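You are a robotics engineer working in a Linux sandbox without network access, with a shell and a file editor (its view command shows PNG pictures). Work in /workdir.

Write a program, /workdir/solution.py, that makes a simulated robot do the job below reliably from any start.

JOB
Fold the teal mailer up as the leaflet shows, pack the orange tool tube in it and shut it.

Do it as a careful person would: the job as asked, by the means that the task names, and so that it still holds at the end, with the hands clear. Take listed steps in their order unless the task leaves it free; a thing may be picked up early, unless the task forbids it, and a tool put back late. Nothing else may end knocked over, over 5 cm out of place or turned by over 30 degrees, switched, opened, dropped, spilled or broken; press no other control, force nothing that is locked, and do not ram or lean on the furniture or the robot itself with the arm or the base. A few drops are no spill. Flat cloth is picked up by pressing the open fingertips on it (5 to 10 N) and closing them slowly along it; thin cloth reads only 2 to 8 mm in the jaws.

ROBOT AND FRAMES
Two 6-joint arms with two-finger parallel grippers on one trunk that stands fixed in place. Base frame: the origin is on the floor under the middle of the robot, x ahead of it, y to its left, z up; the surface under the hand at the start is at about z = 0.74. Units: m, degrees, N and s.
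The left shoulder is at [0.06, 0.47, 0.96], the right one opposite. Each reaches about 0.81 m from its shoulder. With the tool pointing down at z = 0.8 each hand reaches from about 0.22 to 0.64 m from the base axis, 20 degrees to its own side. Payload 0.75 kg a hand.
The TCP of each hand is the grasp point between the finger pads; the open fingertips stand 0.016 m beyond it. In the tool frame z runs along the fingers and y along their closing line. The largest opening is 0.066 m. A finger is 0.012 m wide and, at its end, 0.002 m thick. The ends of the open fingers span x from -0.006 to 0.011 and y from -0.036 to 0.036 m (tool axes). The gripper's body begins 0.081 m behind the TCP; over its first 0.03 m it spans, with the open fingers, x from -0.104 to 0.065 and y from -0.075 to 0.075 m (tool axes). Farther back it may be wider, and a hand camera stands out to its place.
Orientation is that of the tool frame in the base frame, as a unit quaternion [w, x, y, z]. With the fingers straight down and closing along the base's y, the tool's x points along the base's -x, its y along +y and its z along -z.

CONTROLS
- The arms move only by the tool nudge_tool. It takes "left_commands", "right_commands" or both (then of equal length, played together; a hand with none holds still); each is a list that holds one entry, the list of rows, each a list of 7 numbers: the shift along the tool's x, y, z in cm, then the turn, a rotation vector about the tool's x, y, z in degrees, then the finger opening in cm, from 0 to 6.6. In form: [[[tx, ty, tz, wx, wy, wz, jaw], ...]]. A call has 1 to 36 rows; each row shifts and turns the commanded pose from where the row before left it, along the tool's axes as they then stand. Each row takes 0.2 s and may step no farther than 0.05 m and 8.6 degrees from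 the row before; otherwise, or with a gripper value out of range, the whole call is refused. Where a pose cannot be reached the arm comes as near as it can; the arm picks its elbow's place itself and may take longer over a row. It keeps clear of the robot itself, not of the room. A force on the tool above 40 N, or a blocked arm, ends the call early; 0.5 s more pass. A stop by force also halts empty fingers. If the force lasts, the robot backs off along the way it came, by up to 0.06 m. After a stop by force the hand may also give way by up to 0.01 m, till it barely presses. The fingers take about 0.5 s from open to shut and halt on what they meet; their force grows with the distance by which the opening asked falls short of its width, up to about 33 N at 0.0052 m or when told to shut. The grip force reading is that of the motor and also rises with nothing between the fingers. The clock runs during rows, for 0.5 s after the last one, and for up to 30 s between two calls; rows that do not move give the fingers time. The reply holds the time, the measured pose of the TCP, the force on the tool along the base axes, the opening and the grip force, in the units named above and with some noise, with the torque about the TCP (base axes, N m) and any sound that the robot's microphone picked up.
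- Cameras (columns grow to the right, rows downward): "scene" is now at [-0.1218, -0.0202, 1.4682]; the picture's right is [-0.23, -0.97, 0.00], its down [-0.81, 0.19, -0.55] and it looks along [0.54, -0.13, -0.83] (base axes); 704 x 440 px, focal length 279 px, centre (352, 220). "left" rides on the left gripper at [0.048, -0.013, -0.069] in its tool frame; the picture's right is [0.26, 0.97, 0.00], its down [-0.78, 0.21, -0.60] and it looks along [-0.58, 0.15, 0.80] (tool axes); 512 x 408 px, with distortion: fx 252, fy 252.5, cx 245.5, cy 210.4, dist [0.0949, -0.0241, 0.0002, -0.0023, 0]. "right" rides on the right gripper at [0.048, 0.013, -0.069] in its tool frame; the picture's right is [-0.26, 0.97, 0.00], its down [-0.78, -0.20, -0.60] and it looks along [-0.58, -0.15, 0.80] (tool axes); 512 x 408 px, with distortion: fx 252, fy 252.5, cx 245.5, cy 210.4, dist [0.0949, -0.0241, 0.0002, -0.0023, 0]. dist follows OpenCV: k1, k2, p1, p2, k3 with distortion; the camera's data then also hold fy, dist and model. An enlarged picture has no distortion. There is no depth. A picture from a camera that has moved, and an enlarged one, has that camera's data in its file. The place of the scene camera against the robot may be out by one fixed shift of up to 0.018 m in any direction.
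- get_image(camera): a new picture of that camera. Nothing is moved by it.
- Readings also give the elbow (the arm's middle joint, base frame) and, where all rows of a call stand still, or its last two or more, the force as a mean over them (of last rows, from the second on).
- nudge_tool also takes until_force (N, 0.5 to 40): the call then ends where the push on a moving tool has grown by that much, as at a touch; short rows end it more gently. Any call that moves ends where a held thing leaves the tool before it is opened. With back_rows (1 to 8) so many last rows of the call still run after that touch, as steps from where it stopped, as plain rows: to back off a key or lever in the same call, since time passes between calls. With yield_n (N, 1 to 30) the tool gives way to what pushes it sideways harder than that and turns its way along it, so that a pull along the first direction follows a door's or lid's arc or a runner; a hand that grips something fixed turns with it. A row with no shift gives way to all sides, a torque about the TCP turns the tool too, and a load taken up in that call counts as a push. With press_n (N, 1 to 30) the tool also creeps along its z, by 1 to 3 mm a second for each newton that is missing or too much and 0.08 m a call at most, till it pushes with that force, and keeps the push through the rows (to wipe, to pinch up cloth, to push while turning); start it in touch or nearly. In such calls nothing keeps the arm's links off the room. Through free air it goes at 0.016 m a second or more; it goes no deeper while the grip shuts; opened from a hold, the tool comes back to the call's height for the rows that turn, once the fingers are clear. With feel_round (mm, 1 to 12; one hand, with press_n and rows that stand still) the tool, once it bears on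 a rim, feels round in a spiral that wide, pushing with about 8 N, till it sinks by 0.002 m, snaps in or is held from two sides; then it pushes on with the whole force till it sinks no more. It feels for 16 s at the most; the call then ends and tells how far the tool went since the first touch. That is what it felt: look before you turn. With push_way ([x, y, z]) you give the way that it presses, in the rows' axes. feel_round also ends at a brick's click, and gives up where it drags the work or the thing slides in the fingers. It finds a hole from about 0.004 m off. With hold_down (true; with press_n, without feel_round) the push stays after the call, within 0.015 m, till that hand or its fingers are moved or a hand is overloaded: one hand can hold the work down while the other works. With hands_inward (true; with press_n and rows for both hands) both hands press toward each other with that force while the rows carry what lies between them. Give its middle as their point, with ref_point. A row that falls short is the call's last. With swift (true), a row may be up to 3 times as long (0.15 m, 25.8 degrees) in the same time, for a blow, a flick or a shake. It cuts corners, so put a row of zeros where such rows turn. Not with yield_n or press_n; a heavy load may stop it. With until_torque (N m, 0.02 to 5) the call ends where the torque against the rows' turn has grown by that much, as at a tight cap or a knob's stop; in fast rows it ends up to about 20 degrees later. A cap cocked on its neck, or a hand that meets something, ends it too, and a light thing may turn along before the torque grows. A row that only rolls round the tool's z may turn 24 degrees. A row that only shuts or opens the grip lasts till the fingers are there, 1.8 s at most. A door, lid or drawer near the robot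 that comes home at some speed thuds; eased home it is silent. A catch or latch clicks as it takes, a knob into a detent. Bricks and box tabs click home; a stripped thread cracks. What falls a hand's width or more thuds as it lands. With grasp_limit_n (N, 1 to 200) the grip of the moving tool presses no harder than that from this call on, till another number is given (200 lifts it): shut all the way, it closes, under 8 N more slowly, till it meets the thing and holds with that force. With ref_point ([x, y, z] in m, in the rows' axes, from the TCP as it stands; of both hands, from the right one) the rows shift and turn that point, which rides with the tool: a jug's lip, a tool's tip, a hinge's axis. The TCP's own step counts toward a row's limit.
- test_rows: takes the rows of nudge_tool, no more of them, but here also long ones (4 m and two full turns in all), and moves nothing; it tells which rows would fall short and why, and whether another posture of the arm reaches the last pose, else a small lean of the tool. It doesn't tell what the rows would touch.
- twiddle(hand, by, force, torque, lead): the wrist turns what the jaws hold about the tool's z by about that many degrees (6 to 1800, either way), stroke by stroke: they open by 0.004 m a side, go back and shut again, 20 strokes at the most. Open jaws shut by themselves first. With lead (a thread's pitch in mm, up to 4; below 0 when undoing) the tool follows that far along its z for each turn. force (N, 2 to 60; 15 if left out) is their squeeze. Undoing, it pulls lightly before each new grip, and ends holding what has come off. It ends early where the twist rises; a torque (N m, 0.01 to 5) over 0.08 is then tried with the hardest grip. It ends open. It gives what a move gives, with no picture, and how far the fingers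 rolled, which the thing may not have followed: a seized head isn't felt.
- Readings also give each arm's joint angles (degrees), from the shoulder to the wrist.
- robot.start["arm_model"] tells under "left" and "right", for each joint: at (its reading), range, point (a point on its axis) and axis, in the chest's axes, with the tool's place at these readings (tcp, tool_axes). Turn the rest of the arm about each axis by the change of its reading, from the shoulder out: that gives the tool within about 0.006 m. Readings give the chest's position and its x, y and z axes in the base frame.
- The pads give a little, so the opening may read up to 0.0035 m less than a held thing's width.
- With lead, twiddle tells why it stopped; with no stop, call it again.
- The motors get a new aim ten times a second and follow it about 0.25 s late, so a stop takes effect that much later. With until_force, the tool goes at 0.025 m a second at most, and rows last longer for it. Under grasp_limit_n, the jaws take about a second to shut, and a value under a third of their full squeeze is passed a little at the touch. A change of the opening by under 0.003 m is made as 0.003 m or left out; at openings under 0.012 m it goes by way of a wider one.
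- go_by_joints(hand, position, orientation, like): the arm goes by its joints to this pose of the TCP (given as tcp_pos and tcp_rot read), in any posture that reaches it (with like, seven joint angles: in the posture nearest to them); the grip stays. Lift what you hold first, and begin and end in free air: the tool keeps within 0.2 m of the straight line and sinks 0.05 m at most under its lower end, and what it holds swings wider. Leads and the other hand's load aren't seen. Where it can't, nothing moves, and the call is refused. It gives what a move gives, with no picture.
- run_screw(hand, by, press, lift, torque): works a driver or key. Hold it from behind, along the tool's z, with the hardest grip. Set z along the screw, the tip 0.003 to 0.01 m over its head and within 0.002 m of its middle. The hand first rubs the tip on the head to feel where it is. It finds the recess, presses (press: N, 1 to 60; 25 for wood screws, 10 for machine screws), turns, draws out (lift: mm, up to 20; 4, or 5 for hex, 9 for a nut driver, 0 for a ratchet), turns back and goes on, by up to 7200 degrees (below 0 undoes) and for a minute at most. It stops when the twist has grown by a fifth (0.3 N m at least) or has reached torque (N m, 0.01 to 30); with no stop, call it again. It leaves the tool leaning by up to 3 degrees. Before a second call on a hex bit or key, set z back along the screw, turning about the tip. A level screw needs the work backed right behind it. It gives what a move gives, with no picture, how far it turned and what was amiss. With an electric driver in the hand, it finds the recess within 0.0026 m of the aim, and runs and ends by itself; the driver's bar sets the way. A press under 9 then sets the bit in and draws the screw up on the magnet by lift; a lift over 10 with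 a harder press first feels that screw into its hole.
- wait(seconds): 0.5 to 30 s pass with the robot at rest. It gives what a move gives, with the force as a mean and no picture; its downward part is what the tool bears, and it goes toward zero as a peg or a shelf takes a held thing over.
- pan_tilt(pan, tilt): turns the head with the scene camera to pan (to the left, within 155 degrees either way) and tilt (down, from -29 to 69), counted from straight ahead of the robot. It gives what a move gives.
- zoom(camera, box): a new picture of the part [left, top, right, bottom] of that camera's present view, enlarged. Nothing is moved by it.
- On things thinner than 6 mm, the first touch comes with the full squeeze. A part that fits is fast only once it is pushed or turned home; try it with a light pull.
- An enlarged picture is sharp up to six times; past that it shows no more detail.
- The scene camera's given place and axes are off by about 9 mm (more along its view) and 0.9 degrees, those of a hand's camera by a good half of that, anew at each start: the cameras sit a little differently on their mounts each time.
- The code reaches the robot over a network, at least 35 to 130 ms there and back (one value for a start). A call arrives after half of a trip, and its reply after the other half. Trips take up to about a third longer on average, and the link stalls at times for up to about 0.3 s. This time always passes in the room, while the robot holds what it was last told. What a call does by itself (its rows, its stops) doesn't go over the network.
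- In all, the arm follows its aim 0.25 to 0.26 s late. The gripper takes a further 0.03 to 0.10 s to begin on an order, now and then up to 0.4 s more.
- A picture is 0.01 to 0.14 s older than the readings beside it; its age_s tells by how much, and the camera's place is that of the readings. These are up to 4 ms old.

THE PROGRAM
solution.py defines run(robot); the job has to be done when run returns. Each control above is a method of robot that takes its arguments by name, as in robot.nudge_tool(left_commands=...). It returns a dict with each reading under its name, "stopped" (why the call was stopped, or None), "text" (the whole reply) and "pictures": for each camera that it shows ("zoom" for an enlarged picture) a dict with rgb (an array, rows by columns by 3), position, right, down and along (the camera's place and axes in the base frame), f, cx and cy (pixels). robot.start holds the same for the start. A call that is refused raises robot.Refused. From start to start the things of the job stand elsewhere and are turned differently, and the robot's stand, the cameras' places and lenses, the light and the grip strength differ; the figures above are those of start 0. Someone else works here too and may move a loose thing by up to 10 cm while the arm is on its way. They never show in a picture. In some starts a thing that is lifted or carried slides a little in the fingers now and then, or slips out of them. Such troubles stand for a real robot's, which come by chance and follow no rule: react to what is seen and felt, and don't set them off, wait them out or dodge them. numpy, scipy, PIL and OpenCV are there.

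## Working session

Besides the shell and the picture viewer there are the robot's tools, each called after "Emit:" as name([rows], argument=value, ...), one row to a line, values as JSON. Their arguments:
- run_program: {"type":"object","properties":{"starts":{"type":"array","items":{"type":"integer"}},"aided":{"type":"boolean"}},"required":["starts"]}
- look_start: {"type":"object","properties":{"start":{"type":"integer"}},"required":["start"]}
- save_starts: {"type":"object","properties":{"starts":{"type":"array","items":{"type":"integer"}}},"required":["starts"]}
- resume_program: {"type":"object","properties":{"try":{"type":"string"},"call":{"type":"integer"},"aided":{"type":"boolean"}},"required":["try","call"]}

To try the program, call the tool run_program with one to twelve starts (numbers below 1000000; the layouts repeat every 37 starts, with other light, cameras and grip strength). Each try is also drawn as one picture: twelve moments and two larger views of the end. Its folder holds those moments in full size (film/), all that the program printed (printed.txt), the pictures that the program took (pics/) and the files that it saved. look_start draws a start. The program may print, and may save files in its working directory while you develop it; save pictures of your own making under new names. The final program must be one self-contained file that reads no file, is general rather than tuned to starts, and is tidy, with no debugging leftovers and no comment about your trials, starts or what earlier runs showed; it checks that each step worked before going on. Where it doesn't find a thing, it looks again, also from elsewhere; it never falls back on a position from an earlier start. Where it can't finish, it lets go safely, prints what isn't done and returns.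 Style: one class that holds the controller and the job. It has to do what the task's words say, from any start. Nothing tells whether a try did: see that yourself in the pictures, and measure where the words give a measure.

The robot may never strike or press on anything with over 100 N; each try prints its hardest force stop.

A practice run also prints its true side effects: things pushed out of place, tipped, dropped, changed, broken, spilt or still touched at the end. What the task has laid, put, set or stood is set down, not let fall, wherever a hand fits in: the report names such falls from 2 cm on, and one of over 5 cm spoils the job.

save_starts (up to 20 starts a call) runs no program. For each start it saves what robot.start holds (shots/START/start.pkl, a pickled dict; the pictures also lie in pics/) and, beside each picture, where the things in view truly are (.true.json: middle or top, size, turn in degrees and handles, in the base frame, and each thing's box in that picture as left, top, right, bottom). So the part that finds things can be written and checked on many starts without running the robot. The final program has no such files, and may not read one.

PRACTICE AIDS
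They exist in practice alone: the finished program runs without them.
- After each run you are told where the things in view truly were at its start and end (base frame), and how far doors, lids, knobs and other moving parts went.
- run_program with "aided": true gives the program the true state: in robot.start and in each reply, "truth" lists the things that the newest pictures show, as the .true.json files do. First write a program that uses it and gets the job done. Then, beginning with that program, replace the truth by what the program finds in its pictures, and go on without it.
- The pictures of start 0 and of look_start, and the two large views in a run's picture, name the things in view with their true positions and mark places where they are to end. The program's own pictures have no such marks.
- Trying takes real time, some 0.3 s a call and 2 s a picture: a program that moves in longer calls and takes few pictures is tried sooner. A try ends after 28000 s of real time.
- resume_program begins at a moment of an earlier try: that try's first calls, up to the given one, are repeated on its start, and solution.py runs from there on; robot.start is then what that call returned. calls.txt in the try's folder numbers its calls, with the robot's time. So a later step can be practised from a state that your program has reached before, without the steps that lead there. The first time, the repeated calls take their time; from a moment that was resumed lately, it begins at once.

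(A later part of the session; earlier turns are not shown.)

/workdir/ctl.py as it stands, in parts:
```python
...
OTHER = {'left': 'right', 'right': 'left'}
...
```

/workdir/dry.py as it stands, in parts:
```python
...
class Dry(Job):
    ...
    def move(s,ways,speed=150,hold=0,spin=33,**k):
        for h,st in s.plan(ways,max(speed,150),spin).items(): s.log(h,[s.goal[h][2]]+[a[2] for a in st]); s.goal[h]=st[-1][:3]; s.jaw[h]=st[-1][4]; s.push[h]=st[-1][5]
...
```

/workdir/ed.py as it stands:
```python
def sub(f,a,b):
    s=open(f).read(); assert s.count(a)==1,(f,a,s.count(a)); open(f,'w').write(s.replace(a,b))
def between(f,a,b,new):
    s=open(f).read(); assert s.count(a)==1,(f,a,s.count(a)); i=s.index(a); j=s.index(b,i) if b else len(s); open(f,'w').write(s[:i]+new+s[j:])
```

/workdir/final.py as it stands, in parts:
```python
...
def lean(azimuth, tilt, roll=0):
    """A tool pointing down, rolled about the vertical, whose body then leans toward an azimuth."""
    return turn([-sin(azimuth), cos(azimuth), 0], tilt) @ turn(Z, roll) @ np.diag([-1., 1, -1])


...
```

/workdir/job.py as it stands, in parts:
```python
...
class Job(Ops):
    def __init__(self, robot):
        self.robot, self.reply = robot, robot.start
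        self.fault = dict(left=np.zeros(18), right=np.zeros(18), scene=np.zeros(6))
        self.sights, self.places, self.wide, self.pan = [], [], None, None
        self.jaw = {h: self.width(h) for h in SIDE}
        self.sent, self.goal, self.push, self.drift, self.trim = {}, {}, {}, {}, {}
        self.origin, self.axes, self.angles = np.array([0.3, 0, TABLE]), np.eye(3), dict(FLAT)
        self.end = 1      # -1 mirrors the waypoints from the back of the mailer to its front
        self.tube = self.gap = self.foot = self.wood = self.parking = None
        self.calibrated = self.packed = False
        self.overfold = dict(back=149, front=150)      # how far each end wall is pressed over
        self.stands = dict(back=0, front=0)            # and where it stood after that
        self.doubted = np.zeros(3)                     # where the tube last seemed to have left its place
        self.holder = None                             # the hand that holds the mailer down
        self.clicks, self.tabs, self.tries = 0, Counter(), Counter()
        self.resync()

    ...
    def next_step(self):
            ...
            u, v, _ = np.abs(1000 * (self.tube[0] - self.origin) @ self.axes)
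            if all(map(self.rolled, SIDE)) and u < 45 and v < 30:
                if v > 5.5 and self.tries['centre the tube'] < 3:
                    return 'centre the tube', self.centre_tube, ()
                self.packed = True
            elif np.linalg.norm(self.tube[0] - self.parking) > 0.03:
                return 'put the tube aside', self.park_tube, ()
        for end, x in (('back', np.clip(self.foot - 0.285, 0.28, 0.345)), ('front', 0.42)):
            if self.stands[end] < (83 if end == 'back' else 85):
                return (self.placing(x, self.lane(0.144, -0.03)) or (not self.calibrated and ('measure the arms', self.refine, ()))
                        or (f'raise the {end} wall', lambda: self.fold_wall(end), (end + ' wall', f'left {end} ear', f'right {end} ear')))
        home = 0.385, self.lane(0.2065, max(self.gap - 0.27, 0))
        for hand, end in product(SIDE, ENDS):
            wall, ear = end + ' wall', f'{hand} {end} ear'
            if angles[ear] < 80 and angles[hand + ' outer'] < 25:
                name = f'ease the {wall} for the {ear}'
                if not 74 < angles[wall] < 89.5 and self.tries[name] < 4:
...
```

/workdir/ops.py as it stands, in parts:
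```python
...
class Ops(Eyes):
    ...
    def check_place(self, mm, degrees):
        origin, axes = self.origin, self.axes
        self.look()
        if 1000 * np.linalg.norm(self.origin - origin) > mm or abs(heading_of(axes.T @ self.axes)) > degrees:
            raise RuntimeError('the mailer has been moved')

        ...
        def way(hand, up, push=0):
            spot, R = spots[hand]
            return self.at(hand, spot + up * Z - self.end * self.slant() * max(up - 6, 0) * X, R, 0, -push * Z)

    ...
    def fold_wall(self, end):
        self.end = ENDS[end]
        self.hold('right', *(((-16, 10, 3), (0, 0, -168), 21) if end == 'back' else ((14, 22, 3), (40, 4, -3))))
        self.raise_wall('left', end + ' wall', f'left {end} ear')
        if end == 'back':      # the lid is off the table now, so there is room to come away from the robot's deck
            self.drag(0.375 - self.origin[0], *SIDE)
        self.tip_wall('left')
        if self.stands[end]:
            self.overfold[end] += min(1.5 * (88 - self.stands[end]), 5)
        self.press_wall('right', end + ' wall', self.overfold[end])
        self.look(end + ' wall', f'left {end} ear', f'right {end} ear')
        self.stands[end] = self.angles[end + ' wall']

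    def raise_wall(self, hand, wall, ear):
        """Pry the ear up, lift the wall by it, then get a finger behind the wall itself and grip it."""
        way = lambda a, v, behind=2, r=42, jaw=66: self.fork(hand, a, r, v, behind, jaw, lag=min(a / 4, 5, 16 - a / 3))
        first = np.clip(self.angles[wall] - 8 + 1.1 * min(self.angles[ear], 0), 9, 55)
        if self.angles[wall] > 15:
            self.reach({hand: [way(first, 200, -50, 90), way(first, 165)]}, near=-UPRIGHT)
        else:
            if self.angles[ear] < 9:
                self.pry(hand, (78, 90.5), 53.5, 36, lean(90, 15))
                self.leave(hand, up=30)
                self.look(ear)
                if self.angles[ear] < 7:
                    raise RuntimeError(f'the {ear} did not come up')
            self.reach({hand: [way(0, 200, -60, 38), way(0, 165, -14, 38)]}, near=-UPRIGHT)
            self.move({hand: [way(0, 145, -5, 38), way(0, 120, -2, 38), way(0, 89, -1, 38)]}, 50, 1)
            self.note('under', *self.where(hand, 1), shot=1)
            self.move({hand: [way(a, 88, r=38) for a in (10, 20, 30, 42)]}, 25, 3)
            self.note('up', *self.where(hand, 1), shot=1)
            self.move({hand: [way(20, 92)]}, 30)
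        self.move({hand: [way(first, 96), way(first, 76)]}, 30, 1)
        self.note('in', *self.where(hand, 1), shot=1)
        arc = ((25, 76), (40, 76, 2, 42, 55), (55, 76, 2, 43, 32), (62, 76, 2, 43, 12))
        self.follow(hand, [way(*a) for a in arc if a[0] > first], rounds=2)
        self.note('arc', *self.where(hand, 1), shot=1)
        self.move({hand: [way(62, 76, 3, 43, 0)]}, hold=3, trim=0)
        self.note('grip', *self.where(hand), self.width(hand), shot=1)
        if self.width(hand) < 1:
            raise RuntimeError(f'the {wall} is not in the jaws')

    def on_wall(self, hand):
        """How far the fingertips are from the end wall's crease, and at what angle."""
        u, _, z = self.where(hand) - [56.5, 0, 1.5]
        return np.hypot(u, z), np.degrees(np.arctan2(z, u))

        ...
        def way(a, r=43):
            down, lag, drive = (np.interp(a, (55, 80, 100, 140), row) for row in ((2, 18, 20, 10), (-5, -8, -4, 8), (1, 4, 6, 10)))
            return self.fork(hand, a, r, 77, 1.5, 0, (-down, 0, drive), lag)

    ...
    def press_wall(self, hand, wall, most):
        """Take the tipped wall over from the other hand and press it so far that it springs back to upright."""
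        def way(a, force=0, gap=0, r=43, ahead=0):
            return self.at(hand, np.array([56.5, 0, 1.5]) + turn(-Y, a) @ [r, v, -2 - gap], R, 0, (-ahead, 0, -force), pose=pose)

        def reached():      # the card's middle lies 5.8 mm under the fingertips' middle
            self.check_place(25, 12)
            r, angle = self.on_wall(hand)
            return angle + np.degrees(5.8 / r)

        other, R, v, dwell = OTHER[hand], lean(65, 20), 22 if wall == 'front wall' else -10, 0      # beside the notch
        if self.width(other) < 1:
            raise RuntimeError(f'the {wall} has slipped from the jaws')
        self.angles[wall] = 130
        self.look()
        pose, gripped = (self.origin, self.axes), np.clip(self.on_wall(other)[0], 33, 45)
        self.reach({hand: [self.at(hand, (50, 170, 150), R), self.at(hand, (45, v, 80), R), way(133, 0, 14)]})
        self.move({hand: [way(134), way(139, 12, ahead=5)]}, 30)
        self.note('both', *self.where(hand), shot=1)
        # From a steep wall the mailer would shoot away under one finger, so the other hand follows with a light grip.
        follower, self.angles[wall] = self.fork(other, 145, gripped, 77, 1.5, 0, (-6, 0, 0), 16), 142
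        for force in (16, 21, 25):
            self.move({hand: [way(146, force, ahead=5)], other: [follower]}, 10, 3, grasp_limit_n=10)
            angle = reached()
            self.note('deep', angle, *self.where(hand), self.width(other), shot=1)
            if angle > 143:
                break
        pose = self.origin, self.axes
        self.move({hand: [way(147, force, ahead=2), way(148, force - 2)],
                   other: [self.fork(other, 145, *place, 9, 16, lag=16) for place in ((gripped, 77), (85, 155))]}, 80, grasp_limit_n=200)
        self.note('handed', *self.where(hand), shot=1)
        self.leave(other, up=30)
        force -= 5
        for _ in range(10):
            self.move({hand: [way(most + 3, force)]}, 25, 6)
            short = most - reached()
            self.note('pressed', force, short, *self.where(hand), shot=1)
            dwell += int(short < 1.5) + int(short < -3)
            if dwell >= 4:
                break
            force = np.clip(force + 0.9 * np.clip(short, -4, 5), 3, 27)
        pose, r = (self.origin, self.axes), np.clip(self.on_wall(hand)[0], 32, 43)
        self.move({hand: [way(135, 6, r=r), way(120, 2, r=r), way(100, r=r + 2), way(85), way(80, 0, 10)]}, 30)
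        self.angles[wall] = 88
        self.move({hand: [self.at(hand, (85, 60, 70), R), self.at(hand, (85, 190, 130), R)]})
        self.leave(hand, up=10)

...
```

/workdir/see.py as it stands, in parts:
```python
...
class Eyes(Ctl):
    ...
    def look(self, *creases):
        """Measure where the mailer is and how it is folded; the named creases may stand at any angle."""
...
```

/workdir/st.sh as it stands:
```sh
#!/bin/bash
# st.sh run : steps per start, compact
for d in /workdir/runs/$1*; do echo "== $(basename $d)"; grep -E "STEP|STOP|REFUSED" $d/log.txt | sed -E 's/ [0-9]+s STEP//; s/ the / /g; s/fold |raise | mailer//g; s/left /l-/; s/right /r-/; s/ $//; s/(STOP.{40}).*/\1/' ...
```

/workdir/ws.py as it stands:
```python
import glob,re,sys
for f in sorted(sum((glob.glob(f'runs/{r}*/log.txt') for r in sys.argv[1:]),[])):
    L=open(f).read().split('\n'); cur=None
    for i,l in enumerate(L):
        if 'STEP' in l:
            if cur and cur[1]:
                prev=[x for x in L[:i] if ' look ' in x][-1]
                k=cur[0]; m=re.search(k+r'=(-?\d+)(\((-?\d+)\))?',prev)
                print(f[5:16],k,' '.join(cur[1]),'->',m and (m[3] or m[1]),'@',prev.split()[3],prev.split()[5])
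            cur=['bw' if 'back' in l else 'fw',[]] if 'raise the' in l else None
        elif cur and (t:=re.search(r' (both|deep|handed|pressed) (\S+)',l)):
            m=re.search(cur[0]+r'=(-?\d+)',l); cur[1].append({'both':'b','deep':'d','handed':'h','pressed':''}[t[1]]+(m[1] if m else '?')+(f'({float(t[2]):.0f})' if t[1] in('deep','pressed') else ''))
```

```bash
cd /workdir && python3 - <<'E'
from ed import *
sub('ops.py','''            self.check_place(25, 12)
            r, angle = self.on_wall(hand)
            return angle + np.degrees(5.8 / r)
''','''            self.angles = {**folded, wall: self.angles[wall]}
            self.check_place(25, 12)
            r, angle = self.on_wall(hand)
            self.angles[wall] = angle + np.degrees(5.8 / r)
            return self.angles[wall]
''')
sub('ops.py','''        other, R, v, dwell = OTHER[hand], lean(65, 20), 22 if wall == 'front wall' else -10, 0      # beside the notch
''','''        other, R, folded, dwell = OTHER[hand], lean(65, 20), dict(self.angles), 0
        v, force = (22, 9) if wall == 'front wall' else (-10, 13)      # the front wall has a notch in its middle
''')
sub('ops.py','''        for force in (16, 21, 25):
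            self.move({hand: [way(146, force, ahead=5)], other: [follower]}, 10, 3, grasp_limit_n=10)''','''        for push in (16, 21, 25):
            self.move({hand: [way(146, push, ahead=5)], other: [follower]}, 10, 3, grasp_limit_n=10)''')
sub('ops.py',"            if angle > 143:","            if angle > 141.5:")
sub('ops.py',"way(147, force, ahead=2), way(148, force - 2)],","way(147, push, ahead=2), way(148, force + 3)],")
sub('ops.py',"        force -= 5\n","        self.angles[wall] = 148\n")
sub('ops.py',"        self.angles[wall] = 88\n","        self.angles = {**folded, wall: 88}\n")
sub('ops.py',"            if self.angles[ear] < 9:","            if self.angles[ear] < 10:")
sub('ops.py',"                if self.angles[ear] < 7:","                if self.angles[ear] < 9.5:")
sub('ops.py','''        if self.stands[end]:
            self.overfold[end] += min(1.5 * (88 - self.stands[end]), 5)
        self.press_wall('right', end + ' wall', self.overfold[end])
        self.look(end + ' wall', f'left {end} ear', f'right {end} ear')
        self.stands[end] = self.angles[end + ' wall']
''','''        self.press_wall('right', end + ' wall', self.overfold[end])
        self.overfold[end] += 4      # in case that it has to be done again
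''')
sub('job.py','''            if self.stands[end] < (83''','''            self.stands[end] = max(self.stands[end], angles[end + ' wall'])
            if self.stands[end] < (83''')
sub('job.py',"# and where it stood after that","# the most upright that it has stood by itself")
E
sed -n '/    def guesses/,/    def measure/p' see.py; sed -n '/^def doubts/,/^def /p' see.py; grep -h ' look ' runs/07[078]*/log.txt runs/06[5-8]*/log.txt | grep -oE ' l[bf]e=[0-9]+$' | sort | uniq -c | sort -k2.5n | tr '\n' ' '; sed -n '/STEP raise the front/,/STEP slide/p' runs/078_start40/log.txt | grep ' look ' | cut -c1-160
```

```text
    def guesses(crease):
        """Angles from which to fit a crease, the lid with its flap, or the creases of a hand's side; first as folded."""
        if crease in SIDE:
            return [{crease + ' outer': outer, crease + ' top': bend, crease + ' inner': bend}
                    for outer, bend in [(90, 90), *product(range(0, 73, 18), range(0, 61, 15))]]
        if crease == 'lid':
            return [{'lid': lid, 'tuck': tuck} for lid, tuck in [(91, 89), (80, 96), (70, 102), (0, 0), *product(range(0, 71, 14), (45, 70))]]
        return [{crease: angle} for angle in (84, 96, 108, *range(-48 if 'ear' in crease else 0, 80, 12))]

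    def spot_tube(self, near, lifted=0, axes=None):
        """The likeliest pose of the tube (x is toward its cap) about a place and mm above the table, or None.

        In the box, shade can look like the black cap, so there it takes the axes that the tube is known to have."""
        view = self.picture(near + lifted / 1000 * Z + block((-0.12, -0.12, 0), (0.12, 0.12, 0.03)))
        headings = range(0, 360, 12) if axes is None else heading_of(axes) + np.arange(-24, 25, 12)
        (place, axes), _ = search_tube(*view, near, headings, lifted, self.wood)
        pose, score = search_tube(*view, place, heading_of(axes) + np.arange(-8, 9, 2), lifted, self.wood)
        self.note('tube', *1000 * pose[0][:2], heading_of(pose[1]), 100 * score)
        return pose if score > (0.28 if np.linalg.norm(pose[0] - near) < 0.035 else 0.42) else None

    def find_tube(self):
        """Look for the tube where it was last, then all over the bench."""
        places = [np.array([x, y, TABLE]) for x in (0.5, 0.3) for y in (0.12, 0.4, -0.2)]
        for near in [self.tube[0], *places] if self.tube else places:
            boxed = all(map(self.rolled, SIDE)) and np.linalg.norm(near - self.origin) < 0.04
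            pose = self.spot_tube(near, 3, self.tube[1]) if boxed else self.spot_tube(near)
            if pose and np.linalg.norm(pose[0] - near) > 0.05:
                pose = self.spot_tube(pose[0])
            if pose:
                self.tube = pose
                return
        raise RuntimeError('the tube is not to be seen')

    def study_bench(self):
        """Find the gap at the bench's left edge, how near the leaflet's foot comes, and how red the wood looks."""
        picture, camera = self.picture(block((0.28, -0.15, TABLE), (0.74, 0.42, TABLE)))
        high, low = (from_above(picture, camera, image) for image in (picture['rgb'].max(2), picture['rgb'].min(2)))
        x, y = GRID[:, 0, 0], GRID[0, :, 1]
        dark = np.convolve((high < 55)[(x > 0.28) & (x < 0.6)].mean(0), [0.25, 0.5, 0.25], 'same') * (np.abs(y - 0.22) < 0.18)
        gap = (dark > 0.6 * dark.max()) & (np.abs(y - y[dark.argmax()]) < 0.012)
        self.gap = y[gap].mean() if dark.max() > 0.2 else 0.27
        white = cv2.morphologyEx(((low > 0.8 * high) & (low > 140)).astype('u1'), cv2.MORPH_CLOSE, np.ones((3, 3)))
        white = cv2.morphologyEx(white, cv2.MORPH_OPEN, np.ones((9, 9)))[:, np.abs(y) < 0.1].any(1) & (x > 0.45)
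        self.foot = x[white].min() if white.any() else x[-1]
        warm = from_above(picture, camera, warmth(picture))[(x > 0.28) & (x < 0.7)][:, (y > -0.15) & (y < self.gap)]
        self.wood = np.median(warm[warm > 0.3])
        self.note('bench', 1000 * self.gap, 1000 * self.foot, 100 * dark.max(), 100 * self.wood)
def doubts(pose, angle=1e-3, loose=(), wide=15):
    return np.r_[pose, [wide if name in loose else angle if name != 'floor' else 1e-3 for name in PANELS]]


def share(result):
      1  lbe=12       1  lbe=21       2  lbe=20       2  lbe=8       3  lbe=14       3  lbe=6       4  lbe=13       4  lbe=16       7  lbe=7       8  lbe=15 #243 381s look 421 -10 0 sh0.93 n232 M[-3 -2  1] -0 t0 | bw=86 lbe=-16(-14) rbe=-18(-17)
#247 385s look 422 -9 -0 sh0.93 n249 M[-3 -2  0] 0 t0 | bw=86 lbe=-16(-14) rbe=-19(-17)
#257 404s look 427 -16 3 sh0.91 n258 M[-3 -1  0] 0 t0 | bw=85 lfe=11 lbe=-16 rbe=-19(-17)
#282 442s look 432 -9 4 sh0.92 n259 M[-3 -2 -1] -0 t0 | fw=130(134) bw=77 lfe=11(0) lbe=-14 rbe=-18
#288 452s look 433 -6 6 sh0.90 n197 M[-3 -1 -1] -0 t0 | fw=142(146) bw=73 lfe=11(-21) lbe=-13 rfe=-0(-21) rbe=-19(-17)
#294 459s look 433 -6 6 sh0.91 n222 M[-3 -1 -1] -0 t0 | fw=142(156) bw=74 lfe=11(-55) lbe=-15 rfe=-0(-55) rbe=-19(-17)
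#297 462s look 433 -7 6 sh0.89 n219 M[-3 -1 -1] -0 t0 | fw=142(158) bw=74 lfe=11(-63) lbe=-15 rfe=-0(-63) rbe=-19(-17)
#302 469s look 444 -5 7 sh0.92 n390 M[-3 -1 -1] 0 t0 | fw=92? bw=75? lfe=-31 lbe=-15? rfe=-31 rbe=-18
#303 469s look 444 -5 7 sh0.92 n388 M[-3 -2 -1] 0 t0 | fw=92? bw=75? lfe=-31 lbe=-15? rfe=-31 rbe=-18(-17)
```

```bash
cd /workdir && python3 - <<'E'
from ed import *
sub('ops.py',"            self.angles = {**folded, wall: self.angles[wall]}\n","            self.angles.update(unbent)\n")
sub('ops.py',"        other, R, folded, dwell = OTHER[hand], lean(65, 20), dict(self.angles), 0\n",
"        other, R, dwell = OTHER[hand], lean(65, 20), 0\n        unbent = {name: angle for name, angle in self.angles.items() if 'wall' not in name}\n")
sub('ops.py',"        self.angles = {**folded, wall: 88}\n","        self.angles.update({**unbent, wall: 88})\n")
sub('ops.py',"            if self.angles[ear] < 10:","            if self.angles[ear] < 9.5:")
E
sed -n '/    def press_wall/,/    def nudge_wall/p' ops.py; sed -n '/STEP pack the tube/,/STEP shut/p' runs/078_start39/log.txt | cut -c1-110 | grep -v look
```

```text
    def press_wall(self, hand, wall, most):
        """Take the tipped wall over from the other hand and press it so far that it springs back to upright."""
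        def way(a, force=0, gap=0, r=43, ahead=0):
            return self.at(hand, np.array([56.5, 0, 1.5]) + turn(-Y, a) @ [r, v, -2 - gap], R, 0, (-ahead, 0, -force), pose=pose)

        def reached():      # the card's middle lies 5.8 mm under the fingertips' middle
            self.angles.update(unbent)
            self.check_place(25, 12)
            r, angle = self.on_wall(hand)
            self.angles[wall] = angle + np.degrees(5.8 / r)
            return self.angles[wall]

        other, R, dwell = OTHER[hand], lean(65, 20), 0
        unbent = {name: angle for name, angle in self.angles.items() if 'wall' not in name}
        v, force = (22, 9) if wall == 'front wall' else (-10, 13)      # the front wall has a notch in its middle
        if self.width(other) < 1:
            raise RuntimeError(f'the {wall} has slipped from the jaws')
        self.angles[wall] = 130
        self.look()
        pose, gripped = (self.origin, self.axes), np.clip(self.on_wall(other)[0], 33, 45)
        self.reach({hand: [self.at(hand, (50, 170, 150), R), self.at(hand, (45, v, 80), R), way(133, 0, 14)]})
        self.move({hand: [way(134), way(139, 12, ahead=5)]}, 30)
        self.note('both', *self.where(hand), shot=1)
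        # From a steep wall the mailer would shoot away under one finger, so the other hand follows with a light grip.
        follower, self.angles[wall] = self.fork(other, 145, gripped, 77, 1.5, 0, (-6, 0, 0), 16), 142
        for push in (16, 21, 25):
            self.move({hand: [way(146, push, ahead=5)], other: [follower]}, 10, 3, grasp_limit_n=10)
            angle = reached()
            self.note('deep', angle, *self.where(hand), self.width(other), shot=1)
            if angle > 141.5:
                break
        pose = self.origin, self.axes
        self.move({hand: [way(147, push, ahead=2), way(148, force + 3)],
                   other: [self.fork(other, 145, *place, 9, 16, lag=16) for place in ((gripped, 77), (85, 155))]}, 80, grasp_limit_n=200)
        self.note('handed', *self.where(hand), shot=1)
        self.leave(other, up=30)
        self.angles[wall] = 148
        for _ in range(10):
            self.move({hand: [way(most + 3, force)]}, 25, 6)
            short = most - reached()
            self.note('pressed', force, short, *self.where(hand), shot=1)
            dwell += int(short < 1.5) + int(short < -3)
            if dwell >= 4:
                break
            force = np.clip(force + 0.9 * np.clip(short, -4, 5), 3, 27)
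        pose, r = (self.origin, self.axes), np.clip(self.on_wall(hand)[0], 32, 43)
        self.move({hand: [way(135, 6, r=r), way(120, 2, r=r), way(100, r=r + 2), way(85), way(80, 0, 10)]}, 30)
        self.angles.update({**unbent, wall: 88})
        self.move({hand: [self.at(hand, (85, 60, 70), R), self.at(hand, (85, 190, 130), R)]})
        self.leave(hand, up=10)

    def nudge_wall(self, end, to):
#697 1082s STEP pack the tube 
#700 1090s tube 474.0 380.0 -154.0 68.1 true 471 360 -153 z13 t0
#704 1095s tube 453.0 338.0 -154.0 66.3 true 456 329 -154 z13 t0
#705 1095s tube 453.0 338.0 -154.0 68.5 true 456 329 -154 z13 t0
#705 1095s STEP put the tube aside 
#708 1099s tube 450.0 338.0 -156.0 52.5 true 456 329 -154 z13 t0
#711 1104s took 25.7 | bw=90 fw=90 lbe=90 lfe=90 li=86 lo=90 lt=93 lw=98 rw=98 | M[ 0 -4  0] 0 t0
#720 1115s tube 492.0 410.0 -122.0 72.3 true 493 403 -123 z13 t0
#720 1115s STEP pack the tube 
#723 1119s tube 492.0 410.0 -122.0 69.5 true 493 403 -123 z13 t0
#726 1124s took 25.7 | bw=90 lbe=90 lfe=90 li=86 lo=90 lt=93 lw=98 rt=94 rw=98 | M[ 0 -4  0] 0 t0
#731 1132s tube 369.0 14.0 -85.0 45.9 true 367 11 -88 z90 t12
#732 1132s offset 5.5
#736 1137s down -7.8 4.4 17.0 | bw=90 fw=90 lbe=90 lfe=90 li=86 lo=90 lt=93 rbe=90 rfe=90 ri=86 ro=90 rt=94 | 
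#741 1145s tube 387.0 20.0 -93.0 62.0 true 386 17 -87 z16 t0
#741 1145s STEP shut the lid 
```

Emit:
run_program(starts=[37,41,45,54], aided=true)

```text
start 37: the program ran to its end; ended at 1137 s after 712 calls; force stops 0; side effects: none; picture: runs/079_start37/film.png
truly, at the start (base frame, m): teal mailer middle [0.336, -0.045, 0.741], turned -96.0 degrees; orange tool tube middle [0.52, 0.147, 0.753], turned -12.0 degrees; teal mailer inside top [0.34, -0.046, 0.743], turned -96.0 degrees; teal mailer right back ear middle [0.405, -0.168, 0.741], turned to 0.0 degrees (shut 90.0, open 0.0); teal mailer right wall top middle [0.32, -0.194, 0.741], turned to 0.0 degrees (shut 90.0, open 0.0); teal mailer right outer wall middle [0.323, -0.165, 0.741], turned to -0.0 degrees (shut 90.0, open 0.0); teal mailer right inner wall middle [0.317, -0.223, 0.741], turned to 0.0 degrees (shut 90.0, open 0.0); teal mailer left inner wall middle [0.355, 0.133, 0.741], turned to 0.0 degrees (shut 90.0, open 0.0); teal mailer left wall top middle [0.352, 0.104, 0.741], turned to 0.0 degrees (shut 90.0, open 0.0); teal mailer right lid wing middle [0.49, -0.164, 0.741], turned to 0.0 degrees (shut 90.0, open 0.0); teal mailer left outer wall middle [0.349, 0.074, 0.741], turned to -0.0 degrees (shut 90.0, open 0.0); teal mailer right front ear middle [0.242, -0.151, 0.741], turned to -0.0 degrees (shut 90.0, open 0.0); teal mailer left front ear middle [0.267, 0.077, 0.741], turned to -0.0 degrees (shut 90.0, open 0.0); teal mailer back wall middle [0.419, -0.054, 0.741], turned to -0.0 degrees (shut 90.0, open 0.0); teal mailer left back ear middle [0.429, 0.06, 0.741], turned to 0.0 degrees (shut 90.0, open 0.0); teal mailer lid middle [0.499, -0.063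, 0.741], turned to -0.0 degrees (shut 90.0, open 0.0)
truly, at the end (base frame, m): teal mailer middle [0.408, 0.015, 0.741], turned -90.0 degrees; teal mailer inside top [0.412, 0.015, 0.743], turned -90.0 degrees; teal mailer left wall top middle [0.408, 0.106, 0.794], turned to 93.0 degrees (shut 90.0, open 0.0); teal mailer left back ear middle [0.44, 0.105, 0.766], turned to 89.5 degrees (shut 90.0, open 0.0); teal mailer left outer wall middle [0.408, 0.109, 0.768], turned to 89.5 degrees (shut 90.0, open 0.0); teal mailer left inner wall middle [0.408, 0.102, 0.768], turned to 86.2 degrees (shut 90.0, open 0.0); teal mailer left lid wing middle [0.409, 0.095, 0.773], turned to 97.1 degrees (shut 90.0, open 0.0); teal mailer left front ear middle [0.376, 0.106, 0.767], turned to 89.5 degrees (shut 90.0, open 0.0); teal mailer right wall top middle [0.408, -0.075, 0.794], turned to 93.4 degrees (shut 90.0, open 0.0); yellow hose plug middle [0.475, -0.439, 0.747], turned 0.0 degrees; teal mailer right outer wall middle [0.408, -0.078, 0.768], turned to 89.5 degrees (shut 90.0, open 0.0); blue hose plug middle [0.43, -0.444, 0.747], turned 0.0 degrees; red hose plug middle [0.385, -0.419, 0.747], turned 0.0 degrees; teal mailer right lid wing middle [0.408, -0.064, 0.773], turned to 98.3 degrees (shut 90.0, open 0.0); teal mailer right inner wall middle [0.408, -0.071, 0.768], turned to 85.8 degrees (shut 90.0, open 0.0); teal mailer lid middle [0.409, 0.015, 0.792], turned to 91.4 degrees (shut 90.0, open 0.0)
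truly, parts that move: teal mailer right back ear turns from 90 (shut) to 0 (open) degrees: 0 at the start, -35.8 to 172 on the way, 89.5 at the end; teal mailer right wall top turns from 90 (shut) to 0 (open) degrees: 0 at the start, -0.3 to 99.1 on the way, 93.4 at the end; teal mailer right outer wall turns from 90 (shut) to 0 (open) degrees: -0 at the start, -0.1 to 90.5 on the way, 89.5 at the end; teal mailer right inner wall turns from 90 (shut) to 0 (open) degrees: 0 at the start, 0 to 114.8 on the way, 85.8 at the end; teal mailer left inner wall turns from 90 (shut) to 0 (open) degrees: 0 at the start, 0 to 116.9 on the way, 86.2 at the end; teal mailer left wall top turns from 90 (shut) to 0 (open) degrees: 0 at the start, -0.2 to 98.1 on the way, 93 at the end; teal mailer right lid wing turns from 90 (shut) to 0 (open) degrees: 0 at the start, -1.7 to 172 on the way, 98.3 at the end; teal mailer left outer wall turns from 90 (shut) to 0 (open) degrees: -0 at the start, -0.4 to 90.8 on the way, 89.5 at the end
FINISHED 1137.2
{'slide the mailer': 3, 'ease the front wall for the left front ear': 4}

start 41: the program ran to its end; ended at 987 s after 668 calls; force stops 0; side effects: none; picture: runs/079_start41/film.png
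truly, at the start (base frame, m): teal mailer middle [0.338, -0.158, 0.741], turned -99.0 degrees; orange tool tube middle [0.588, 0.007, 0.753], turned 170.0 degrees; teal mailer inside top [0.342, -0.159, 0.743], turned -99.0 degrees; drilled hub middle [0.439, 0.588, 0.754], turned -110.0 degrees; pin block middle [0.478, 0.485, 0.752], turned -90.0 degrees; teal mailer right back ear middle [0.401, -0.284, 0.741], turned to 0.0 degrees (shut 90.0, open 0.0); teal mailer right wall top middle [0.315, -0.306, 0.741], turned to 0.0 degrees (shut 90.0, open 0.0); teal mailer right inner wall middle [0.31, -0.335, 0.741], turned to 0.0 degrees (shut 90.0, open 0.0); teal mailer right outer wall middle [0.319, -0.276, 0.741], turned to -0.0 degrees (shut 90.0, open 0.0); teal mailer right lid wing middle [0.486, -0.284, 0.741], turned to 0.0 degrees (shut 90.0, open 0.0); studded hub middle [0.457, 0.867, 0.764], turned -76.0 degrees; teal mailer back wall middle [0.42, -0.171, 0.741], turned to -0.0 degrees (shut 90.0, open 0.0); teal mailer right front ear middle [0.24, -0.258, 0.741], turned to -0.0 degrees (shut 90.0, open 0.0); teal mailer lid middle [0.501, -0.184, 0.741], turned to -0.0 degrees (shut 90.0, open 0.0); red hose plug middle [0.384, -0.519, 0.747], turned 0.0 degrees; teal mailer front wall middle [0.257, -0.145, 0.741], turned to 0.0 degrees (shut 90.0, open 0.0)
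truly, at the end (base frame, m): teal mailer middle [0.392, 0.009, 0.741], turned -87.0 degrees; orange tool tube middle [0.388, 0.007, 0.756], turned 93.0 degrees; teal mailer inside top [0.396, 0.009, 0.743], turned -87.0 degrees; pin block middle [0.478, 0.485, 0.752], turned -90.0 degrees; teal mailer left wall top middle [0.387, 0.099, 0.794], turned to 92.9 degrees (shut 90.0, open 0.0); teal mailer left back ear middle [0.418, 0.101, 0.766], turned to 89.5 degrees (shut 90.0, open 0.0); teal mailer left outer wall middle [0.387, 0.103, 0.768], turned to 89.5 degrees (shut 90.0, open 0.0); teal mailer right wall top middle [0.396, -0.081, 0.794], turned to 93.9 degrees (shut 90.0, open 0.0); teal mailer left inner wall middle [0.387, 0.095, 0.768], turned to 86.3 degrees (shut 90.0, open 0.0); teal mailer left lid wing middle [0.388, 0.088, 0.773], turned to 98.3 degrees (shut 90.0, open 0.0); teal mailer left front ear middle [0.355, 0.098, 0.767], turned to 89.5 degrees (shut 90.0, open 0.0); teal mailer right outer wall middle [0.396, -0.084, 0.768], turned to 89.5 degrees (shut 90.0, open 0.0); teal mailer right lid wing middle [0.396, -0.07, 0.773], turned to 98.3 degrees (shut 90.0, open 0.0); teal mailer right inner wall middle [0.396, -0.077, 0.768], turned to 85.3 degrees (shut 90.0, open 0.0); teal mailer right front ear middle [0.364, -0.082, 0.767], turned to 89.5 degrees (shut 90.0, open 0.0); drilled hub middle [0.439, 0.588, 0.754], turned -110.0 degrees
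truly, parts that move: teal mailer right back ear turns from 90 (shut) to 0 (open) degrees: 0 at the start, -28.3 to 172 on the way, 89.5 at the end; teal mailer right wall top turns from 90 (shut) to 0 (open) degrees: 0 at the start, -0.3 to 99.3 on the way, 93.9 at the end; teal mailer right inner wall turns from 90 (shut) to 0 (open) degrees: 0 at the start, -0.3 to 107.4 on the way, 85.3 at the end; teal mailer right outer wall turns from 90 (shut) to 0 (open) degrees: -0 at the start, -0.1 to 90.5 on the way, 89.5 at the end; teal mailer right lid wing turns from 90 (shut) to 0 (open) degrees: 0 at the start, -2.8 to 172 on the way, 98.3 at the end; teal mailer back wall turns from 90 (shut) to 0 (open) degrees: -0 at the start, -0 to 148.3 on the way, 90.9 at the end; teal mailer right front ear turns from 90 (shut) to 0 (open) degrees: -0 at the start, -50.3 to 172 on the way, 89.5 at the end; teal mailer lid turns from 90 (shut) to 0 (open) degrees: -0 at the start, -6 to 91.5 on the way, 91.4 at the end
FINISHED 986.8
{'slide the mailer': 3}

start 45: the program ran to its end; ended at 1032 s after 669 calls; force stops 0; side effects: none; picture: runs/079_start45/film.png
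truly, at the start (base frame, m): teal mailer middle [0.317, -0.044, 0.741], turned -118.0 degrees; orange tool tube middle [0.542, 0.089, 0.753], turned -12.0 degrees; teal mailer inside top [0.32, -0.046, 0.743], turned -118.0 degrees; teal mailer left inner wall middle [0.4, 0.115, 0.741], turned to 0.0 degrees (shut 90.0, open 0.0); teal mailer left wall top middle [0.386, 0.089, 0.741], turned to 0.0 degrees (shut 90.0, open 0.0); teal mailer right back ear middle [0.336, -0.184, 0.741], turned to 0.0 degrees (shut 90.0, open 0.0); teal mailer right lid wing middle [0.417, -0.211, 0.741], turned to 0.0 degrees (shut 90.0, open 0.0); teal mailer left outer wall middle [0.372, 0.062, 0.741], turned to -0.0 degrees (shut 90.0, open 0.0); teal mailer left front ear middle [0.298, 0.095, 0.741], turned to -0.0 degrees (shut 90.0, open 0.0); teal mailer back wall middle [0.39, -0.083, 0.741], turned to -0.0 degrees (shut 90.0, open 0.0); teal mailer right outer wall middle [0.261, -0.15, 0.741], turned to -0.0 degrees (shut 90.0, open 0.0); teal mailer lid middle [0.463, -0.12, 0.741], turned to -0.0 degrees (shut 90.0, open 0.0); teal mailer right wall top middle [0.247, -0.177, 0.741], turned to 0.0 degrees (shut 90.0, open 0.0); teal mailer right inner wall middle [0.234, -0.203, 0.741], turned to 0.0 degrees (shut 90.0, open 0.0); teal mailer left back ear middle [0.442, 0.02, 0.741], turned to 0.0 degrees (shut 90.0, open 0.0); teal mailer tuck flap middle [0.531, -0.156, 0.741], turned to -0.0 degrees (shut 90.0, open 0.0)
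truly, at the end (base frame, m): teal mailer middle [0.393, 0.017, 0.741], turned -89.0 degrees; teal mailer inside top [0.397, 0.017, 0.743], turned -89.0 degrees; teal mailer left wall top middle [0.392, 0.107, 0.794], turned to 92.8 degrees (shut 90.0, open 0.0); teal mailer left back ear middle [0.423, 0.107, 0.766], turned to 89.5 degrees (shut 90.0, open 0.0); teal mailer left outer wall middle [0.392, 0.11, 0.768], turned to 89.5 degrees (shut 90.0, open 0.0); teal mailer left inner wall middle [0.392, 0.103, 0.768], turned to 86.4 degrees (shut 90.0, open 0.0); teal mailer left lid wing middle [0.392, 0.096, 0.773], turned to 98.0 degrees (shut 90.0, open 0.0); teal mailer right wall top middle [0.394, -0.073, 0.794], turned to 92.8 degrees (shut 90.0, open 0.0); teal mailer left front ear middle [0.36, 0.106, 0.767], turned to 89.5 degrees (shut 90.0, open 0.0); yellow hose plug middle [0.424, -0.439, 0.747], turned 0.0 degrees; teal mailer right outer wall middle [0.394, -0.077, 0.768], turned to 89.5 degrees (shut 90.0, open 0.0); teal mailer right lid wing middle [0.394, -0.062, 0.773], turned to 98.4 degrees (shut 90.0, open 0.0); teal mailer right inner wall middle [0.394, -0.07, 0.768], turned to 86.4 degrees (shut 90.0, open 0.0); blue hose plug middle [0.379, -0.444, 0.747], turned 0.0 degrees; teal mailer right front ear middle [0.362, -0.074, 0.767], turned to 89.5 degrees (shut 90.0, open 0.0); red hose plug middle [0.334, -0.419, 0.747], turned 0.0 degrees
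truly, parts that move: teal mailer left inner wall turns from 90 (shut) to 0 (open) degrees: 0 at the start, 0 to 111.5 on the way, 86.4 at the end; teal mailer left wall top turns from 90 (shut) to 0 (open) degrees: 0 at the start, -0.3 to 96.9 on the way, 92.8 at the end; teal mailer right back ear turns from 90 (shut) to 0 (open) degrees: 0 at the start, -34.3 to 172 on the way, 89.5 at the end; teal mailer right lid wing turns from 90 (shut) to 0 (open) degrees: 0 at the start, -1.5 to 172 on the way, 98.4 at the end; teal mailer left outer wall turns from 90 (shut) to 0 (open) degrees: -0 at the start, -0.1 to 90.8 on the way, 89.5 at the end; teal mailer left front ear turns from 90 (shut) to 0 (open) degrees: -0 at the start, -54.4 to 172 on the way, 89.5 at the end; teal mailer back wall turns from 90 (shut) to 0 (open) degrees: -0 at the start, -0 to 149.6 on the way, 91 at the end; teal mailer right outer wall turns from 90 (shut) to 0 (open) degrees: -0 at the start, -0.1 to 90.6 on the way, 89.5 at the end
FINISHED 1031.6
{'slide the mailer': 4}

start 54: the program ran to its end; ended at 1020 s after 670 calls; force stops 0; side effects: none; picture: runs/079_start54/film.png
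truly, at the start (base frame, m): teal mailer middle [0.332, 0.087, 0.741], turned -93.0 degrees; orange tool tube middle [0.519, 0.212, 0.755], turned 0.0 degrees; teal mailer inside top [0.336, 0.087, 0.743], turned -93.0 degrees; teal mailer right outer wall middle [0.325, -0.032, 0.741], turned to -0.0 degrees (shut 90.0, open 0.0); teal mailer right wall top middle [0.323, -0.062, 0.741], turned to 0.0 degrees (shut 90.0, open 0.0); teal mailer right back ear middle [0.407, -0.032, 0.741], turned to -0.0 degrees (shut 90.0, open 0.0); teal mailer right inner wall middle [0.321, -0.091, 0.741], turned to 0.0 degrees (shut 90.0, open 0.0); teal mailer right front ear middle [0.244, -0.022, 0.741], turned to 0.0 degrees (shut 90.0, open 0.0); teal mailer back wall middle [0.415, 0.082, 0.741], turned to 0.0 degrees (shut 90.0, open 0.0); teal mailer right lid wing middle [0.492, -0.024, 0.741], turned to 0.0 degrees (shut 90.0, open 0.0); teal mailer front wall middle [0.25, 0.092, 0.741], turned to 0.0 degrees (shut 90.0, open 0.0); teal mailer lid middle [0.497, 0.077, 0.741], turned to -0.0 degrees (shut 90.0, open 0.0); teal mailer left back ear middle [0.421, 0.197, 0.742], turned to 0.0 degrees (shut 90.0, open 0.0); teal mailer left outer wall middle [0.34, 0.207, 0.741], turned to 0.0 degrees (shut 90.0, open 0.0); teal mailer left inner wall middle [0.343, 0.266, 0.741], turned to 0.0 degrees (shut 90.0, open 0.0); teal mailer tuck flap middle [0.574, 0.073, 0.741], turned to 0.0 degrees (shut 90.0, open 0.0)
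truly, at the end (base frame, m): teal mailer middle [0.4, -0.006, 0.741], turned -87.0 degrees; teal mailer inside top [0.404, -0.005, 0.743], turned -87.0 degrees; teal mailer left wall top middle [0.395, 0.084, 0.794], turned to 92.9 degrees (shut 90.0, open 0.0); teal mailer right wall top middle [0.405, -0.096, 0.794], turned to 93.0 degrees (shut 90.0, open 0.0); teal mailer left back ear middle [0.426, 0.086, 0.766], turned to 89.5 degrees (shut 90.0, open 0.0); teal mailer left outer wall middle [0.395, 0.088, 0.768], turned to 89.5 degrees (shut 90.0, open 0.0); yellow hose plug middle [0.424, -0.389, 0.747], turned 0.0 degrees; teal mailer right outer wall middle [0.405, -0.099, 0.768], turned to 89.5 degrees (shut 90.0, open 0.0); teal mailer left inner wall middle [0.395, 0.081, 0.768], turned to 86.3 degrees (shut 90.0, open 0.0); teal mailer left lid wing middle [0.396, 0.073, 0.773], turned to 98.4 degrees (shut 90.0, open 0.0); teal mailer right lid wing middle [0.404, -0.085, 0.773], turned to 98.3 degrees (shut 90.0, open 0.0); teal mailer right inner wall middle [0.405, -0.092, 0.768], turned to 86.3 degrees (shut 90.0, open 0.0); teal mailer left front ear middle [0.363, 0.083, 0.767], turned to 89.5 degrees (shut 90.0, open 0.0); teal mailer right front ear middle [0.373, -0.097, 0.767], turned to 89.5 degrees (shut 90.0, open 0.0); blue hose plug middle [0.379, -0.394, 0.747], turned 0.0 degrees; red hose plug middle [0.334, -0.369, 0.747], turned 0.0 degrees
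truly, parts that move: teal mailer right outer wall turns from 90 (shut) to 0 (open) degrees: -0 at the start, -0 to 90.5 on the way, 89.5 at the end; teal mailer right wall top turns from 90 (shut) to 0 (open) degrees: 0 at the start, -0.3 to 99.3 on the way, 93 at the end; teal mailer right back ear turns from 90 (shut) to 0 (open) degrees: -0 at the start, -32.4 to 172 on the way, 89.5 at the end; teal mailer right inner wall turns from 90 (shut) to 0 (open) degrees: 0 at the start, 0 to 110 on the way, 86.3 at the end; teal mailer right front ear turns from 90 (shut) to 0 (open) degrees: 0 at the start, -33.2 to 172 on the way, 89.5 at the end; teal mailer back wall turns from 90 (shut) to 0 (open) degrees: 0 at the start, 0 to 149.2 on the way, 91 at the end; teal mailer right lid wing turns from 90 (shut) to 0 (open) degrees: 0 at the start, -2 to 172 on the way, 98.3 at the end; teal mailer front wall turns from 90 (shut) to 0 (open) degrees: 0 at the start, 0 to 149.7 on the way, 89.4 at the end
FINISHED 1019.8
{'slide the mailer': 3}
```

```bash
cd /workdir; bash st.sh 079; python3 ws.py 079; for s in 37 41 45 54; do tail -4 runs/079_start$s/log.txt | grep -E 'look|lid' | tail -2 | cut -c1-200; grep -c FORCE runs/079_start$s/log.txt; done; awk '/STEP fold the left front/{exit} /STEP fold the left back/{p=1} p' runs/079_start37/log.txt | grep -E 'STEP|pushed|look' | cut -c1-120 | sed -n '4,40p'
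```

```text
== 079_start37
#20 put tube aside;#35 slide;#51 measure arms;#88 back wall;#162 slide;#178 front wall;#244 slide;#260 l-back ear;#288 ease front wall for l-front ear;#307 ease front wall for l-front ear;#326 ease front wall for l-front ear;#345 ease front wall for l-front ear;#364 l-front ear;#392 r-back ear;#420 r-front ear;#448 bring back wall upr-for l-side;#467 l-side;#524 r-side;#581 l-wing;#608 r-wing;#635 pack tube;#656 shut lid;
== 079_start41
#21 put tube aside;#36 slide;#52 measure arms;#89 back wall;#162 slide;#178 front wall;#241 slide;#259 l-back ear;#287 ease front wall for l-front ear;#306 l-front ear;#334 r-back ear;#362 r-front ear;#390 bring back wall upr-for l-side;#409 l-side;#471 r-side  lerr[-2  3  3];REFUSED go_by_joints it found no way there; nothing moved;#534 l-wing;#561 r-wing;#588 pack tube;#609 shut lid;
== 079_start45
#21 put tube aside;#36 slide;#52 measure arms;#89 back wall;#166 slide;#182 front wall;#245 slide;#261 l-back ear;#289 ease front wall for l-front ear;#308 l-front ear;#336 r-back ear;#364 r-front ear;#392 bring back wall upr-for l-side;#411 slide;#427 l-side;#483 r-side;#539 l-wing;#566 r-wing;#593 pack tube;#614 shut lid;
== 079_start54
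#21 put tube aside;#36 slide;#52 measure arms;#89 back wall;#166 slide;#182 front wall;#254 slide;#275 l-back ear;#303 ease front wall for l-front ear;#322 l-front ear;#350 r-back ear;#378 r-front ear;#406 bring back wall upr-for l-side;#425 l-side;#483 r-side;#540 l-wing;#567 r-wing;#594 pack tube;#615 shut lid;
079_start37 bw b139 d143(143) h144 147(13) 148(15) 149(16) 150(16) 150(15) -> 89 @ 349 -7
079_start37 fw b132 d144(143) h148 151(9) 152(9) 154(7) -> 90 @ 443 6
079_start41 bw b140 d143(145) h146 147(13) 147(14) 148(14) 148(14) -> 88 @ 346 -6
079_start41 fw b139 d145(145) h149 152(9) 154(6) -> 90 @ 446 7
079_start45 bw b138 d142(143) h144 146(13) 147(15) 149(17) 149(17) 149(17) 150(16) -> 89 @ 348 -7
079_start45 fw b132 d147(146) h150 155(9) 155(5) -> 90 @ 442 6
079_start54 bw b138 d143(143) h145 146(13) 147(16) 148(18) 148(18) 149(18) 149(17) -> 89 @ 344 -8
079_start54 fw b132 d145(145) h146 148(9) 148(11) 149(13) 149(13) 150(14) -> 88 @ 455 6
#712 1137s look 408 16 -0 sh0.87 n242 M[ 0 -1 -1] 0 t0 | fw=88? bw=92? l=79? t=96? lfe=89 lbe=91 lo=89 lt=92 li=87 lw=99 rfe=90? rbe=92(90) ro=89 rt=92 ri=87? rw=99
#712 1137s lid 91.0
0
#668 987s look 391 10 3 sh0.90 n230 M[ 1 -1  0] -0 t0 | fw=88? bw=91? l=79? t=96? lfe=90 lbe=91(90) lo=90 lt=92 li=87 lw=98 rfe=90 rbe=91(90) ro=89 rt=92(94) ri=87(85) rw=98
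#668 987s lid 91.0
0
#669 1032s look 398 18 1 sh0.83 n230 M[-5 -1 -1] -0 t0 | fw=88? bw=92? l=78? t=96? lfe=89 lbe=92(90) lo=89 lt=92 li=87 lw=98 rfe=90? rbe=92(90) ro=89 rt=92 ri=87 rw=99
#669 1032s lid 91.0
0
#670 1020s look 400 -4 3 sh0.83 n233 M[ 0 -2 -1] -0 t0 | fw=88? bw=92? l=78? t=96? lfe=89 lbe=81(90) lo=89 lt=92 li=87 lw=99 rfe=90 rbe=92(90) ro=90 rt=92 ri=87 rw=98
#670 1020s lid 91.0
0
#287 458s look 387 21 -1 sh0.82 n354 M[ 1 -1  0] 1 t0 | fw=90? bw=84? lfe=-23 lbe=92 rfe=-23? rbe=-19(-17)
#288 458s STEP ease the front wall for the left front ear 
#291 464s look 387 21 -1 sh0.86 n309 M[ 1 -1 -1] 1 t0 | fw=89 bw=83 lfe=-23 lbe=92 rfe=-22 rbe=-19(-17)
#295 469s look 387 21 -1 sh0.86 n313 M[ 1 -1 -1] 1 t0 | fw=89 bw=83 lfe=-23 lbe=92 rfe=-23 rbe=-19(-17)
#300 478s pushed 62.3 73.1 40.3 | bw=83 fw=75 lbe=91 lfe=-21 rbe=-17 rfe=-22 | M[0 0 0] 1 t0
#306 491s look 386 22 0 sh0.84 n370 M[ 1 -1  0] 1 t0 | fw=73? bw=84? lfe=-21? lbe=92? rfe=-21 rbe=-19(-17)
#307 491s STEP ease the front wall for the left front ear 
#310 498s look 386 22 0 sh0.81 n288 M[ 1 -1  0] 1 t0 | fw=74(75) bw=83 lfe=-20 lbe=91 rfe=-21 rbe=-19(-17)
#314 502s look 388 25 0 sh0.81 n290 M[ 1 -1  0] -0 t0 | fw=73(75) bw=83 lfe=-20 lbe=91 rfe=-21 rbe=-19(-17)
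#319 512s pushed 51.5 71.9 44.0 | bw=83 fw=101 lbe=91 lfe=12 rbe=-17 rfe=-22 | M[ 4 -4  1] -2 t0 lerr[4 0 2]
#325 527s look 392 22 -3 sh0.79 n343 M[ 0 -1  0] 1 t0 | fw=90? bw=83? lfe=-6? lbe=92? rfe=-21 rbe=-19(-17)
#326 527s STEP ease the front wall for the left front ear 
#329 533s look 391 22 -3 sh0.83 n300 M[ 1 -1 -1] 1 t0 | fw=90 bw=83 lbe=91 rfe=-21 rbe=-19(-17)
#333 537s look 392 23 -3 sh0.85 n317 M[ 1 -1  0] 1 t0 | fw=90 bw=83 lbe=91 rfe=-21 rbe=-19(-17)
#338 548s pushed 80.2 72.3 34.2 | bw=83 fw=58 lbe=91 lfe=-8 rbe=-17 rfe=-9 | M[-3  1  0] 5 t0
#344 562s look 388 25 2 sh0.85 n373 M[ 1 -1  0] 0 t0 | fw=72? bw=83? lbe=92? rfe=-17 rbe=-19(-17)
#345 562s STEP ease the front wall for the left front ear 
#348 568s look 388 25 2 sh0.81 n286 M[ 1 -1  0] 0 t0 | fw=72(73) bw=83 lbe=91 rfe=-17 rbe=-19(-17)
#352 572s look 389 26 1 sh0.80 n287 M[ 1 -1  0] 1 t0 | fw=72(73) bw=83 lbe=91 rfe=-17 rbe=-19(-17)
#357 583s pushed 51.5 71.9 43.8 | bw=83 fw=102 lbe=91 lfe=11 rbe=-17 rfe=-17 | M[ 4 -3  1] -2 t0 lerr[4 0 2]
#363 598s look 392 24 -1 sh0.81 n357 M[ 1 -1  0] 0 t0 | fw=90? bw=83? lbe=91? rfe=-17 rbe=-19(-17)
```

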